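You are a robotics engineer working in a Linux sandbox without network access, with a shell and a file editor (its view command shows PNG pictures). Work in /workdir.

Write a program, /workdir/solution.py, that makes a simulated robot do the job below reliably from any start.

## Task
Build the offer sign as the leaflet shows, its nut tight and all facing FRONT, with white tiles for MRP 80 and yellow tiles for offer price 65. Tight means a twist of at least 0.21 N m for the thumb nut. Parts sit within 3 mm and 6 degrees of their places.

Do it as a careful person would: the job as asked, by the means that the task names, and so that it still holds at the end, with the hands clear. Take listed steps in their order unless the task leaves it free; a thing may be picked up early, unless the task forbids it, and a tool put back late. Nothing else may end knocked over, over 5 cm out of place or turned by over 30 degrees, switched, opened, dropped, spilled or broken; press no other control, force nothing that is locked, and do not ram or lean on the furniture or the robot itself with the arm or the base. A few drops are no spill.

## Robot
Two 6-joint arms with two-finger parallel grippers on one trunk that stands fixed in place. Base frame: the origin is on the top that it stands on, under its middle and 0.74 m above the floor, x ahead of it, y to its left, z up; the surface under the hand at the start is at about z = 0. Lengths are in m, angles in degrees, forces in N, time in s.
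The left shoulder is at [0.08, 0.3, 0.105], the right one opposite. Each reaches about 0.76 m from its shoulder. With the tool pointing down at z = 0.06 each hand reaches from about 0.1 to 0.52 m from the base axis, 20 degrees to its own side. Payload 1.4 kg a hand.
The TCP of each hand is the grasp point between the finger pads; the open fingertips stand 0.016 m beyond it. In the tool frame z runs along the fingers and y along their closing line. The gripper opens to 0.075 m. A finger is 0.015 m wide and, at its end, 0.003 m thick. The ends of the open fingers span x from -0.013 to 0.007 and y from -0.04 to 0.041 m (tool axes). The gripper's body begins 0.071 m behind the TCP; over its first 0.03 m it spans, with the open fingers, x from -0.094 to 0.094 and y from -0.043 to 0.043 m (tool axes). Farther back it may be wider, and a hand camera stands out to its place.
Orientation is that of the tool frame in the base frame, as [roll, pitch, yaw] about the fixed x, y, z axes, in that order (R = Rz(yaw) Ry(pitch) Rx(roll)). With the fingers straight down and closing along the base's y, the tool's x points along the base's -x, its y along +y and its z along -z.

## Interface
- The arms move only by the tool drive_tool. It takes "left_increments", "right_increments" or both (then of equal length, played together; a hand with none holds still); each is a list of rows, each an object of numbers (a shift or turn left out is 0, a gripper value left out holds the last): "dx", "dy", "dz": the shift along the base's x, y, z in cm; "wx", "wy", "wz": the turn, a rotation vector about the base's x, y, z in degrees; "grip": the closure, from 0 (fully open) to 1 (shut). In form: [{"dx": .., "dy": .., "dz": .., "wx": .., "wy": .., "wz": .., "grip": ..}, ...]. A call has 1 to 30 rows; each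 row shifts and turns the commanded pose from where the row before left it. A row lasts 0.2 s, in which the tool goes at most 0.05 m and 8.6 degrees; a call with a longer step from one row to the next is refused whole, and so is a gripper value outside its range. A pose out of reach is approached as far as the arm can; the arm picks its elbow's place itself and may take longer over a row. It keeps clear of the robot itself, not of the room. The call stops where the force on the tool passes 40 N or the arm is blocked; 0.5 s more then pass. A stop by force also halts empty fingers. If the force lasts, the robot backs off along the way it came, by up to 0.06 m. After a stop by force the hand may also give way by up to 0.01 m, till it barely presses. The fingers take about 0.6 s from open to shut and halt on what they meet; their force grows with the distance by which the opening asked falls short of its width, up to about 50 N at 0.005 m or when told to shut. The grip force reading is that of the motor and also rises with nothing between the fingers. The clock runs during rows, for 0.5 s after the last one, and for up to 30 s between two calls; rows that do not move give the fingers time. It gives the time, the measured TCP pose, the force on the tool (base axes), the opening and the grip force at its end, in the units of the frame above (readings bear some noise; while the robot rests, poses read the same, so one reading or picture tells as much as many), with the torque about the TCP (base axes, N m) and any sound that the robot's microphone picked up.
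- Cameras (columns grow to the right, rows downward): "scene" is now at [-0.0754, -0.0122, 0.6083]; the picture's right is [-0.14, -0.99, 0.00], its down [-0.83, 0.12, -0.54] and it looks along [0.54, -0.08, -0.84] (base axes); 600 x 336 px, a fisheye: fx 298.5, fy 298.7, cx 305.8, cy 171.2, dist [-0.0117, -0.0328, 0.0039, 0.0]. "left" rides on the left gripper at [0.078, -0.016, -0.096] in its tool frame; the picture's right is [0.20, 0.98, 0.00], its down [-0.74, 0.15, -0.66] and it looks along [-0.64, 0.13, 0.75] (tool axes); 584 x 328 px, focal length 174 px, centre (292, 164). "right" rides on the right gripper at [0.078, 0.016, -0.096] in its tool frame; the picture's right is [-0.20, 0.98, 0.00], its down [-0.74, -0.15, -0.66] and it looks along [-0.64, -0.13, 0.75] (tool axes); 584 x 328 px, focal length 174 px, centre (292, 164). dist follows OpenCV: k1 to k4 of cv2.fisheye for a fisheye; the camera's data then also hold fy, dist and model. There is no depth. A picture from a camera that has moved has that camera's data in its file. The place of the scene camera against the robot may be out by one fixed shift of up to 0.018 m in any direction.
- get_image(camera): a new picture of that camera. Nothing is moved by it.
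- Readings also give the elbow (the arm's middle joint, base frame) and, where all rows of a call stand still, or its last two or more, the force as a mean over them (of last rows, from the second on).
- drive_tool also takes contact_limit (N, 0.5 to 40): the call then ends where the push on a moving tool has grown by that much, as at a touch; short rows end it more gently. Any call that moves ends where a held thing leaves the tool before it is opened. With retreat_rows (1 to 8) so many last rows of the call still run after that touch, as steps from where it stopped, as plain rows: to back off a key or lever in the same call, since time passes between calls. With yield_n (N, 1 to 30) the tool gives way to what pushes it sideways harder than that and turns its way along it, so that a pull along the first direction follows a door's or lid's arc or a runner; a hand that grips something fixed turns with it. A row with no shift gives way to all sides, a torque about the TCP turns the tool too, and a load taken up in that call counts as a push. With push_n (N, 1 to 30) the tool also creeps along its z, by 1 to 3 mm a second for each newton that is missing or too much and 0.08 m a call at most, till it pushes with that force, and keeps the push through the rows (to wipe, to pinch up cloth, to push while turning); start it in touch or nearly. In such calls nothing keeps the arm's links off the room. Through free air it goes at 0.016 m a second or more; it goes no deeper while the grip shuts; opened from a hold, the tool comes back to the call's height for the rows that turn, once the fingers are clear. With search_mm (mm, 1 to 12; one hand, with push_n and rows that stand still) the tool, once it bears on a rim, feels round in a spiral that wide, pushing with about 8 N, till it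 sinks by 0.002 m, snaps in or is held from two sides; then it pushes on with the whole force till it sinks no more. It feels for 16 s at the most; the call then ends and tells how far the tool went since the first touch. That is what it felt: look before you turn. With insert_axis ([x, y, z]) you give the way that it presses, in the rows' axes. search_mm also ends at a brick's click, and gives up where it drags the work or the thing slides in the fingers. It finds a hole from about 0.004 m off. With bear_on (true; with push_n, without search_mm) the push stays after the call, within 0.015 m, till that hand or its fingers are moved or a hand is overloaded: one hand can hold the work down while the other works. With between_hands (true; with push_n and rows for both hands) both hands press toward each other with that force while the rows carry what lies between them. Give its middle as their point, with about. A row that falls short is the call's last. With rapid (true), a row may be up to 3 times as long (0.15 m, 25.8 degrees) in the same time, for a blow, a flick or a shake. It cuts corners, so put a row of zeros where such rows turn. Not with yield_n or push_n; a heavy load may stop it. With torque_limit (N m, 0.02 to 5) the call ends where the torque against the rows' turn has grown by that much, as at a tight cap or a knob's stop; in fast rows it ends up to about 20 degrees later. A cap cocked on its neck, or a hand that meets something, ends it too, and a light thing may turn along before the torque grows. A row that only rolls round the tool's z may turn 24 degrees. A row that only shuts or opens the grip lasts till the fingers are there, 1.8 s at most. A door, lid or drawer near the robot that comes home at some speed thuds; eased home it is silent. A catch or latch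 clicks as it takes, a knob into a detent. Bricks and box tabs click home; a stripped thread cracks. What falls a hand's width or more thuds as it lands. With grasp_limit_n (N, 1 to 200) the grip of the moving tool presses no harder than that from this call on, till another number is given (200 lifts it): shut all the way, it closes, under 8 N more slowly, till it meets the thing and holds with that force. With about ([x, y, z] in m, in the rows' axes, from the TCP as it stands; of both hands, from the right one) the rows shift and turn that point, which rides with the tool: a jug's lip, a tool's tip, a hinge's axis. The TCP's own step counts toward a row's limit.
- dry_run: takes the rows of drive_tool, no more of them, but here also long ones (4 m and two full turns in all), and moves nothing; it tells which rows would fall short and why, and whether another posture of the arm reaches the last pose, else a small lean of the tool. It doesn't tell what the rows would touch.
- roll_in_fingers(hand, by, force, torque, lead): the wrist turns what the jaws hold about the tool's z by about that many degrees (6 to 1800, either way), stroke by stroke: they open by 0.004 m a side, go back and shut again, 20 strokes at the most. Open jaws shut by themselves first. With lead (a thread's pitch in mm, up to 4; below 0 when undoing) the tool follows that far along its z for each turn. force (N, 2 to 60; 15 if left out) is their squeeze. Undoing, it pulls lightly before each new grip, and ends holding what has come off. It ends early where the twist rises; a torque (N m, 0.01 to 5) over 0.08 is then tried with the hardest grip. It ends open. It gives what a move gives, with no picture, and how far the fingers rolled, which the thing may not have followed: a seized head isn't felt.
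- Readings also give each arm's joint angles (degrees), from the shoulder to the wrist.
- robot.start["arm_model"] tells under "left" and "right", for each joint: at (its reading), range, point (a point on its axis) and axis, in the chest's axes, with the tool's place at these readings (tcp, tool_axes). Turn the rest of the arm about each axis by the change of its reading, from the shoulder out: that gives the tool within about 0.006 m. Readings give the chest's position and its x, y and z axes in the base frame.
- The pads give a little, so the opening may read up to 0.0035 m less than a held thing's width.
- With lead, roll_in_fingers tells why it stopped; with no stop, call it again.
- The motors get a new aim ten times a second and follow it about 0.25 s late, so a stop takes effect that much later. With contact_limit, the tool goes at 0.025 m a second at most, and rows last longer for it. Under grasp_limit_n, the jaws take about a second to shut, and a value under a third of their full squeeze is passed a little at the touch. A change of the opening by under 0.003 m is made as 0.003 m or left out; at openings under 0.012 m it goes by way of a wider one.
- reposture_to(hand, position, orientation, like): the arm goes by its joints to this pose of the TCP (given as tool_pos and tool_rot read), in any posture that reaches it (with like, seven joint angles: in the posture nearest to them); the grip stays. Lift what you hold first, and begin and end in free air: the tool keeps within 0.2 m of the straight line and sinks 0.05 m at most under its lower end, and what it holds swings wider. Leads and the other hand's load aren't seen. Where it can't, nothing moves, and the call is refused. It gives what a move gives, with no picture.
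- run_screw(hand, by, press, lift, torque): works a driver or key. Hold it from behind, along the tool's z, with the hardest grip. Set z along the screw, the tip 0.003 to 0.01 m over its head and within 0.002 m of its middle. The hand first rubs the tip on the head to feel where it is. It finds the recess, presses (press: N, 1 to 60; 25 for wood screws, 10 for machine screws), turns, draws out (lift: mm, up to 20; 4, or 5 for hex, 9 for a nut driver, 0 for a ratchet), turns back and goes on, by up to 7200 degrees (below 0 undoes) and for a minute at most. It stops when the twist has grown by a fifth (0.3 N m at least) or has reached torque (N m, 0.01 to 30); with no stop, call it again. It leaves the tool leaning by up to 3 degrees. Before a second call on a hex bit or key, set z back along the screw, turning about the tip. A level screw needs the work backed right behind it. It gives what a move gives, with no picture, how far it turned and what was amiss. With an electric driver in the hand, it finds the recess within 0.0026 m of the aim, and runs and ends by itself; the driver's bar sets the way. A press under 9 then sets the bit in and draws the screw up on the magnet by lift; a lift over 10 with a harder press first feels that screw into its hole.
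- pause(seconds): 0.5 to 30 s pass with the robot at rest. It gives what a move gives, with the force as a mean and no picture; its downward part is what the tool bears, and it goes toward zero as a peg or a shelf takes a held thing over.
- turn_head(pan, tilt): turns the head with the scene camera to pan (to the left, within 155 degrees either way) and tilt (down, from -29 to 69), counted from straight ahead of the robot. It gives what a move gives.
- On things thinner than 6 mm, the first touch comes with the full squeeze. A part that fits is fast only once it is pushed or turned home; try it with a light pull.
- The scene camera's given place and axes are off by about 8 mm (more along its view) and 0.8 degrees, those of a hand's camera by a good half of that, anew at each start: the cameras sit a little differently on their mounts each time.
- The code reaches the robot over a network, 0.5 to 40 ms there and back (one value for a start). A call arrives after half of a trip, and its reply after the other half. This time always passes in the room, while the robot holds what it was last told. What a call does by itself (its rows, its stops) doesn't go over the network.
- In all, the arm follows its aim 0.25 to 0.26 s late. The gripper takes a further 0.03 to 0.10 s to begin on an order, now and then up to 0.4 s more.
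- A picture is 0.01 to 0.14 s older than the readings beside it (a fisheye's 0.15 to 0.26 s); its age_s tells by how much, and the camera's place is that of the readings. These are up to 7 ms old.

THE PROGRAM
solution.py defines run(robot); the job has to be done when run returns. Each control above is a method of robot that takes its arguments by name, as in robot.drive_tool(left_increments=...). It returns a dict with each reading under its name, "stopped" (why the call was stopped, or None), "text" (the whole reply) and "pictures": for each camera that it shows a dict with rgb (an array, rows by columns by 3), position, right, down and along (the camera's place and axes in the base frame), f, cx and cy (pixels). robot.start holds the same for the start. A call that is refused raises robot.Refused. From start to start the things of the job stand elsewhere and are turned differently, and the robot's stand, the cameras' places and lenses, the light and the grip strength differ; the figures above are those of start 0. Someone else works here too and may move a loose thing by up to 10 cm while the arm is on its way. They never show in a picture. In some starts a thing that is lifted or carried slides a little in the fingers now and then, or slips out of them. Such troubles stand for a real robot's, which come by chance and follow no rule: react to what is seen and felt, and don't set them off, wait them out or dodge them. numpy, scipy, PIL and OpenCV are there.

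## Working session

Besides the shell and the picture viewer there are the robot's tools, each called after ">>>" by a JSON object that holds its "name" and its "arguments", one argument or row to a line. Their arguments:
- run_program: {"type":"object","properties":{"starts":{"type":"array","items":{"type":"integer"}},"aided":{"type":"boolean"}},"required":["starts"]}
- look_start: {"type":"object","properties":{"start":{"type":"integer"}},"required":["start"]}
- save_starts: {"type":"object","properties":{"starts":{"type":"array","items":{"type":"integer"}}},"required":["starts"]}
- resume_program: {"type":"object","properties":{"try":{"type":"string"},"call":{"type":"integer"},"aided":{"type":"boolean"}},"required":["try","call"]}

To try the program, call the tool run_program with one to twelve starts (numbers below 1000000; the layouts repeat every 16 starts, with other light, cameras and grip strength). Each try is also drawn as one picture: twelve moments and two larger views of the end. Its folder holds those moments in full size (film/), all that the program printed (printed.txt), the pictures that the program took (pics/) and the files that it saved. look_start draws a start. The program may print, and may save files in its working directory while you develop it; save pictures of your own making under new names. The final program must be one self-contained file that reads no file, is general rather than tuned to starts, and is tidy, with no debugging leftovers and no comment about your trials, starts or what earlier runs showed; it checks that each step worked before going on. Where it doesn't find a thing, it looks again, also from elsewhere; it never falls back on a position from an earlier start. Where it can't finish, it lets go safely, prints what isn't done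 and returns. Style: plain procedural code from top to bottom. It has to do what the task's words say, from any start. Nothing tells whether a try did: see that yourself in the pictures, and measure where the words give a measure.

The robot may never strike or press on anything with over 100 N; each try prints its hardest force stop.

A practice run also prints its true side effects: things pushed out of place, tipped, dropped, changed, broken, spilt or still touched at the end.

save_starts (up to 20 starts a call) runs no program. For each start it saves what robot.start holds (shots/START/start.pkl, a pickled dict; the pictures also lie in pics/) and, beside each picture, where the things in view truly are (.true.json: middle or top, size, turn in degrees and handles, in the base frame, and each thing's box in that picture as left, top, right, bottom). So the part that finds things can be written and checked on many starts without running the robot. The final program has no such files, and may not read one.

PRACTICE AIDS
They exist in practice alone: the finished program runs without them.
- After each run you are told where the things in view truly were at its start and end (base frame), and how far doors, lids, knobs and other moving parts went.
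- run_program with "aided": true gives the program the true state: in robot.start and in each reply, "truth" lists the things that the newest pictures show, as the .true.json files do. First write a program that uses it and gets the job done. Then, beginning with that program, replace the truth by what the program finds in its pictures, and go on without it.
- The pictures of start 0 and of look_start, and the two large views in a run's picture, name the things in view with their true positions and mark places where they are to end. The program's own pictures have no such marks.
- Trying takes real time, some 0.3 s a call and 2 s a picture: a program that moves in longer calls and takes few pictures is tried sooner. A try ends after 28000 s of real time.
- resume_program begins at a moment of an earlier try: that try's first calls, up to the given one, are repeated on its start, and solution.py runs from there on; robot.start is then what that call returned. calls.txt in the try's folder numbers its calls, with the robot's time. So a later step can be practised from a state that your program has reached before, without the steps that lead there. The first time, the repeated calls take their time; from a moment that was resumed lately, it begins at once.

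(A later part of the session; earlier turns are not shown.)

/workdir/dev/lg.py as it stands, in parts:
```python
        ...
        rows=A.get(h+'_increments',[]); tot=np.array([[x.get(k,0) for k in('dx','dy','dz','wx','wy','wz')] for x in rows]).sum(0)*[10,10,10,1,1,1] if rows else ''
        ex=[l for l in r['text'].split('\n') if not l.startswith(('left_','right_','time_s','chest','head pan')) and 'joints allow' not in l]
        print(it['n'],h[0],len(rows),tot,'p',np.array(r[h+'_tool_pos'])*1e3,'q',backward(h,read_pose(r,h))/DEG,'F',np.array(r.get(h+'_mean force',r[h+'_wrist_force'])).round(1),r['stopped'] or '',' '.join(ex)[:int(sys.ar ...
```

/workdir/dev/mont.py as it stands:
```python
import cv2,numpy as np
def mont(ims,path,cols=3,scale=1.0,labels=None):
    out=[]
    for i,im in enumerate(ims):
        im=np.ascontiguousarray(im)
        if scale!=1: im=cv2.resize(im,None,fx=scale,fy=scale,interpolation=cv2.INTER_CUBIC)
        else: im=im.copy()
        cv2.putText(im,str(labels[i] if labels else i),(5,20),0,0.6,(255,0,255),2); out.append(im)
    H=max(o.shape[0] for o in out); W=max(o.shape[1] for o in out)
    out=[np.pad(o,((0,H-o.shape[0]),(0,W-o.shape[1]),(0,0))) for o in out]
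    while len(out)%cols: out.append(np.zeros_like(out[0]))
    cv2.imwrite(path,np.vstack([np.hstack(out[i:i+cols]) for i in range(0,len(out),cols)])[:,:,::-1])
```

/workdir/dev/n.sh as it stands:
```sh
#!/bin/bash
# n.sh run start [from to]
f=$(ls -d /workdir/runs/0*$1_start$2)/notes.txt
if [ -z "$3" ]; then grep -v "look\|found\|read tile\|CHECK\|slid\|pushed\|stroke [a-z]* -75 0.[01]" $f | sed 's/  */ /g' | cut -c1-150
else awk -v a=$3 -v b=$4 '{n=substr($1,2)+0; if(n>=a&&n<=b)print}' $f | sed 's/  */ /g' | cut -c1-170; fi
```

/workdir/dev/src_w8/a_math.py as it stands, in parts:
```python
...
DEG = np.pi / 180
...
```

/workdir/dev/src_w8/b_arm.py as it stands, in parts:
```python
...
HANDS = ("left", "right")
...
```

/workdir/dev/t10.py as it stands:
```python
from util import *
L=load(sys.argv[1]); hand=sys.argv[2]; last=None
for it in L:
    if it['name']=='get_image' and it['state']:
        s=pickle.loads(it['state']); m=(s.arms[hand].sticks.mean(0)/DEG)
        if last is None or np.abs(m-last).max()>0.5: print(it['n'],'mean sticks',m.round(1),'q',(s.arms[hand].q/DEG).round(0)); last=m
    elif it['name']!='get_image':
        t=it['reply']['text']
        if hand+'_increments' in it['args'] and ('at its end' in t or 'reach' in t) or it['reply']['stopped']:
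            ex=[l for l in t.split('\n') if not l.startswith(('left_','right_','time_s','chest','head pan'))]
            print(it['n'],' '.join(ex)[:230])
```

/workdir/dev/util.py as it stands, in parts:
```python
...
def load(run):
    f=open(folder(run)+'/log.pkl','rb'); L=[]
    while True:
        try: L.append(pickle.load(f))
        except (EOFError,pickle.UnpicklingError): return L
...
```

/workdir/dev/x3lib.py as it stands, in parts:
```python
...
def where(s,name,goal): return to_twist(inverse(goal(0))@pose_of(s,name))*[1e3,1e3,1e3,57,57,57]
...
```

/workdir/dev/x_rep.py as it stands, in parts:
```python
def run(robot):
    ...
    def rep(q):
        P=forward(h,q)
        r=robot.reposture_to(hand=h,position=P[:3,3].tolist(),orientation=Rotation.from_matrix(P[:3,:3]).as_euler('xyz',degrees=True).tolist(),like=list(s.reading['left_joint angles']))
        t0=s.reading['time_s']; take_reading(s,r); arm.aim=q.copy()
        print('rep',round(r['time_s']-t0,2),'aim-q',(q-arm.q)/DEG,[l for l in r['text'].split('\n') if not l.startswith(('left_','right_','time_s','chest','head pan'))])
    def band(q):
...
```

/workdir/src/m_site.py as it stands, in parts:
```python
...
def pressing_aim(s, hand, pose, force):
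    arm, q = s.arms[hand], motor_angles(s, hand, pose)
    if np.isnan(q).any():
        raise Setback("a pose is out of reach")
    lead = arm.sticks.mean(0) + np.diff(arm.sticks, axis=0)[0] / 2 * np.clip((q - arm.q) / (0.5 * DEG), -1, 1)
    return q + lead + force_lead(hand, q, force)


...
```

```bash
cd /workdir/dev && cat > t11.py <<'E'
from util import *
import collections
C=collections.Counter()
for d in sorted(glob.glob('/workdir/runs/029_start*')):
    L=load('29/'+d.split('start')[1]); tr={'left':0,'right':0}; mx={'left':np.zeros(6),'right':np.zeros(6)}; mx2={'left':np.zeros(6),'right':np.zeros(6)}
    for it in L:
        if it['name']=='get_image':
            if it['state']:
                s=pickle.loads(it['state'])
                for h in HANDS:
                    m=s.arms[h].sticks.mean(0)/DEG; M=mx2 if tr[h] else mx
                    M[h]=np.where(np.abs(m)>np.abs(M[h]),m,M[h])
            continue
        t=it['reply']['text']
        for l in t.split('\n'):
            if not l.startswith(('left_','right_','time_s','chest','head pan')) and 'joints allow' not in l: C[re.sub(r'[-\d.]+','N',l)[:170]]+=1
        for h in HANDS:
            if h+'_increments' in it['args'] and ('out of reach' in t or it['reply']['stopped']): tr[h]+=1
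    print(d[-7:],*[f"{h[0]} n={tr[h]} {mx[h].round(1)} {mx2[h].round(1) if tr[h] else ''}" for h in HANDS])
for k,v in C.most_common(): print(v,k)
E
python t11.py | sed 's/  */ /g'
```

```text
start21 l n=0 [ 0.4 0.4 -0.6 -0.6 0.5 0.3] r n=0 [ 0.3 -0.4 -0.6 -0.5 -0.6 0.4] 
start25 l n=0 [ 0.4 -0.5 -0.6 0.4 0.5 0.4] r n=0 [ 0.7 0.6 -0.8 -0.6 -0.3 0.6] 
start26 l n=0 [ 0.2 0.7 -1.1 0.6 0.5 0.3] r n=0 [-0.5 -0.6 -1.1 -0.4 -0.6 -0.5] 
start28 l n=0 [-0.4 -0.5 -1.2 0.7 0.4 -0.5] r n=0 [-0.3 -0.9 0.9 -0.9 -0.6 -0.4] 
start30 l n=0 [ 0.5 -1. -1.2 -1.3 1. 1. ] r n=0 [-1.2 -1. -3.1 2.3 -1.5 -2.6] 
start36 l n=0 [-0.4 0.5 -0.8 -0.5 0.4 -0.3] r n=1 [ 0.4 0.8 -0.8 -0.5 0.3 -0.6] [ 0.1 0.9 -0.9 -0.4 0.1 0. ]
start37 l n=2 [-0.6 0.6 -1. -0.6 -1.2 0.5] [-0.7 -0.7 0.5 -0.9 -0.5 -1. ] r n=0 [ 0.8 -0.6 -0.9 0.5 -0.3 0.7] 
start38 l n=0 [ 0.6 -0.6 -0.8 0.5 0.6 1.7] r n=0 [-0.8 0.7 -0.8 0.5 -1. -0.7] 
start39 l n=28 [ 0.3 -0.2 0.3 -0.2 -0.2 0.4] [-1.1 0.8 4.7 1.7 -2.4 2.7] r n=0 [-0.4 0.5 -0.4 -0.4 0.4 -0.3] 
start40 l n=0 [ 0.4 -0.7 -0.7 0.4 0.4 0.6] r n=1 [ 0.4 -0.4 0.5 -0.5 0.3 0.2] [-0.7 -1. 1.2 -0.9 0.5 1.4]
start41 l n=0 [-0.4 -0.4 -0.7 0.5 -0.4 0.4] r n=0 [ 0.8 1.9 -2. 1. 1.4 1. ] 
_start6 l n=0 [ 0.7 -0.5 0.5 -0.4 0.7 0.3] r n=0 [ 0.4 0.4 -0.5 -0.6 -0.2 -0.4] 
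1129 stops so far: N
21 left hand out of reach, approached as far as the arm can: row N (row N: joint N at its end (N is at the shoulder); short by N m and N degrees)
5 stopped in row N (left hand): the held thing left the tool; the commanded pose is now the measured one
3 stopped in row N (left hand): the arm was blocked (hand on something outside); the commanded pose is now the measured one
1 right hand out of reach, approached as far as the arm can: row N (row N: joint N at its end (N is at the shoulder); short by N m and N degrees)
1 left hand out of reach, approached as far as the arm can: row N (row N: the arm can't take that pose from this posture; short by N m and N degrees)
1 stopped in row N (right hand): the arm was blocked (hand on something outside); the commanded pose is now the measured one
```

```bash
cd /workdir/dev && python t10.py 29/30 right | sed 's/  */ /g' | cut -c1-120| head -30; python t10.py 29/41 right | sed 's/  */ /g' | cut -c1-120 | head -20
```

```text
4 mean sticks [ 0.1 0.1 -0.2 0. 0. 0. ] q [-30. -10. 80. 64. 1. 0.]
23 mean sticks [ 0.1 0.2 -0.8 0.5 -0. 0.1] q [-30. -10. 81. 65. -0. -0.]
30 mean sticks [-0.1 -0.1 -0.1 0.1 0.1 -0.2] q [ 15. -12. 128. 44. 11. 29.]
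154 mean sticks [-0.2 0.3 -0.7 -0. -0.1 -0.1] q [28. 22. 64. 84. -2. -2.]
265 mean sticks [-0.5 0.6 -0.4 0.1 -0.8 -0.3] q [ 75. -44. 97. 76. -8. -5.]
333 mean sticks [-0.4 0.3 -0.8 0.4 -1.4 -0.7] q [116. -35. 130. 69. 30. -47.]
477 mean sticks [-0.1 0.2 -1.3 0.5 -0.9 -0.8] q [ 66. 13. 76. 87. -2. -28.]
482 mean sticks [ 0.6 -0.3 -1.8 0.5 -0.8 -0.1] q [-32. -9. 81. 65. -3. -1.]
485 mean sticks [ 0.7 0.2 -2.3 1. -1.3 -0.6] q [ -21. -5. 110. 78. -12. -110.]
514 mean sticks [-0.7 0.9 -2.5 1.5 -1.1 -1.4] q [ 76. 19. 69. 82. -11. -43.]
525 mean sticks [-0.8 0.9 -2.7 1.5 -1. -2.1] q [ 76. 19. 69. 82. -9. -43.]
567 mean sticks [-0.4 0.8 -2.7 1. -0.5 -2. ] q [-34. -10. 79. 66. -3. -3.]
584 mean sticks [-1.1 -0.5 -1.8 1.1 -1.2 -2.1] q [ 70. 15. 69. 86. -12. -50.]
645 mean sticks [-0.6 -0.4 -1.6 0.7 -0.6 -1.7] q [-31. -12. 80. 66. -1. -1.]
662 mean sticks [-1.2 -0.7 -1.8 1.9 -1.2 -2.6] q [ 50. 2. 87. 85. -21. -69.]
704 mean sticks [-0.7 -0.4 -2. 1.4 -0.9 -1.7] q [-32. -12. 80. 66. -2. -1.]
719 mean sticks [ 0.1 -0.1 -2.6 1.9 0.2 -0.9] q [ 26. -3. 99. 84. -16. 86.]
765 mean sticks [ 0.3 0.7 -3. 2.3 0.3 -0.6] q [103. -39. 100. 67. 14. 50.]
4 mean sticks [-0.1 -0.1 0.1 0. 0. 0. ] q [-30. -10. 80. 65. 0. -0.]
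26 mean sticks [-0.3 -0. 0.3 -0.6 0. -0.1] q [ 17. -14. 127. 34. 25. 30.]
30 mean sticks [-0.2 0.3 -0.7 0.4 -0.1 -0.2] q [ 26. 40. 63. 65. -7. -28.]
56 mean sticks [-0.2 0.3 -0.2 0.1 -0.1 0.1] q [-30. -10. 79. 65. 0. -1.]
126 mean sticks [-0.5 0. 0.4 -0.1 -0.2 -0.2] q [-30. -10. 79. 65. 0. -0.]
186 mean sticks [-0.1 -0.5 1. -0. -0. -0.3] q [-30. -9. 78. 65. -0. 0.]
214 mean sticks [-0.2 0. 0.4 0. -0. 0.1] q [79. 23. 82. 87. -6. 13.]
239 mean sticks [-0.2 -0.8 0. 0.1 -0.5 -0.1] q [ 33. -10. 106. 82. -23. 90.]
279 mean sticks [-0.2 -0.6 0. 0.1 0.1 0. ] q [57. 5. 87. 84. -1. 4.]
411 mean sticks [ 0.3 -0.4 0.3 -0.1 0.2 0.6] q [ 57. -14. 110. 62. -3. 1.]
543 mean sticks [-0.2 0. -0. 0.1 -0.4 -0.1] q [ 15. -25. 134. 40. -41. -19.]
558 mean sticks [ 0.1 -0.1 -0.5 0.4 0.2 0.4] q [56. 20. 64. 86. -1. 3.]
597 mean sticks [ 0.5 -0.4 0.1 -0.1 0.3 0.6] q [ 9. -22. 122. 77. -8. -79.]
604 mean sticks [ 0.3 -0.2 -0.4 0.4 0.2 0.7] q [57. 11. 76. 83. -1. 4.]
653 mean sticks [ 0. 0.3 -1.4 0.9 0.2 0.2] q [-29. -11. 82. 64. 0. -0.]
715 mean sticks [ 0.3 0.8 -2. 1. 0.8 0.3] q [-31. -10. 82. 64. -1. -0.]
735 mean sticks [-0. 0.8 -1. 0.4 0.9 0.3] q [ 60. -28. 109. 80. -1. 7.]
766 mean sticks [ 0.1 1.4 -1.3 0.6 0.9 0.5] q [ 59. -34. 116. 75. -1. 7.]
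808 mean sticks [ 0.8 1.4 -0.8 0.5 1.4 1. ] q [ 26. -27. 81. 80. -7. -90.]
```

```bash
cd /workdir/dev && ./n.sh 29 37 | grep -n -A12 "placed nut" | cut -c1-170; grep -B3 -A3 "held thing" ../runs/029_start37/notes.txt | sed 's/  */ /g' | cut -c1-140
```

```text
82:#543 702s placed nut [-0. -0.1 0.3 0.1 0. -0. ] err [-2.5 1.8 0.4 0. ]
83-#655 909s SETBACK the left arm stopped: stopped in row 11 (left hand): the held thing left the tool; the commanded pose is now the measured one
84-#672 925s SETBACK the left arm stopped: stopped in row 7 (left hand): the held thing left the tool; the commanded pose is now the measured one
85-#684 935s stroke left 25 0.26 F=[-1.8 5.8 -0. ] T=[-0.05, -0.17, 0.26] w=29.1 4.65 0.623
86-#690 939s stroke left 32 0.58 F=[-3.4 8. -7.1] T=[-0.16, -0.22, 0.58] w=30.7 4.92 1.62
87-#697 946s nut nut [ -0. -0. 119.7 -0.2 0.2 0. ] [ 0.3 0.3 85.8 -0.1 -0. 4.4] err [-2.8 2. -0.2 0. ]
88-#697 946s SETBACK the rail has turned with the nut
89-#710 963s stroke left 75 0.1 F=[ 1.6 -3.5 2.2] T=[-0.77, -0.05, -0.1] w=30.1 8.04 3.37
90-#717 972s nut nut [ 0.1 0. 120.1 -0.3 0.2 0. ] [ 0.1 0.2 85.8 -0. -0. 4.6] err [-2.6 1.7 0.2 0. ]
91-#717 972s SLIDE left [60. 0. 22.5 0. 0. 0. ] [162.5 38.9 85.9 -0. -0. -50.9]
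92-#731 985s squared rail [-0.3 0.3 85.9 -0.1 0. 0.1] err [-2.5 1.1 0. 0.3]
93-#743 999s stroke left -75 0.47 F=[ 2.8 -5.8 3.5] T=[-0.08, 0.01, 0.47] w=30.7 5.01 0.147
94-#750 1005s stroke left 32 0.62 F=[-3.2 7.9 -1.3] T=[-0.22, 0.02, 0.62] w=30.7 4.97 2.69
#634 863s stroke left -75 0.13 F=[ 1. -5. 1.7] T=[-0.36, -0.29, 0.13] w=30.4 4.93 2.82
#641 879s stroke left -75 0.14 F=[-0.1 -4.7 1.6] T=[-0.42, -0.29, 0.14] w=30.4 5.09 2.76
#648 895s stroke left -75 0.12 F=[-0. -4.3 2.2] T=[-0.4, -0.35, 0.12] w=30.4 5.11 2.65
#655 909s SETBACK the left arm stopped: stopped in row 11 (left hand): the held thing left the tool; the commanded pose is now the measured 
#659 914s look left foot:0.98 rail:0.09! rack:0.98 stan:1.00 head:0.92 nut:0.71 t0:0.89 t1:0.81 t2:0.71 t3:0.86 t4:0.71 t5:0.86
#661 917s look left foot:1.00 rail:0.09! rack:1.00 stan:1.00 head:0.96 nut:0.83 t0:0.86 t1:0.76 t3:0.86 t4:0.67 t5:0.92
#672 925s SETBACK the left arm stopped: stopped in row 7 (left hand): the held thing left the tool; the commanded pose is now the measured o
#676 928s look left foot:0.98 rail:0.11! rack:0.98 stan:1.00 head:0.95 nut:0.83 t0:0.93 t1:0.81 t2:0.91 t3:0.89 t4:0.68 t5:0.90
#678 930s look left foot:0.98 rail:0.11! rack:1.00 stan:1.00 head:0.98 nut:0.90 t0:0.89 t1:1.00 t3:0.86 t4:0.68
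#684 935s stroke left 25 0.26 F=[-1.8 5.8 -0. ] T=[-0.05, -0.17, 0.26] w=29.1 4.65 0.623
```

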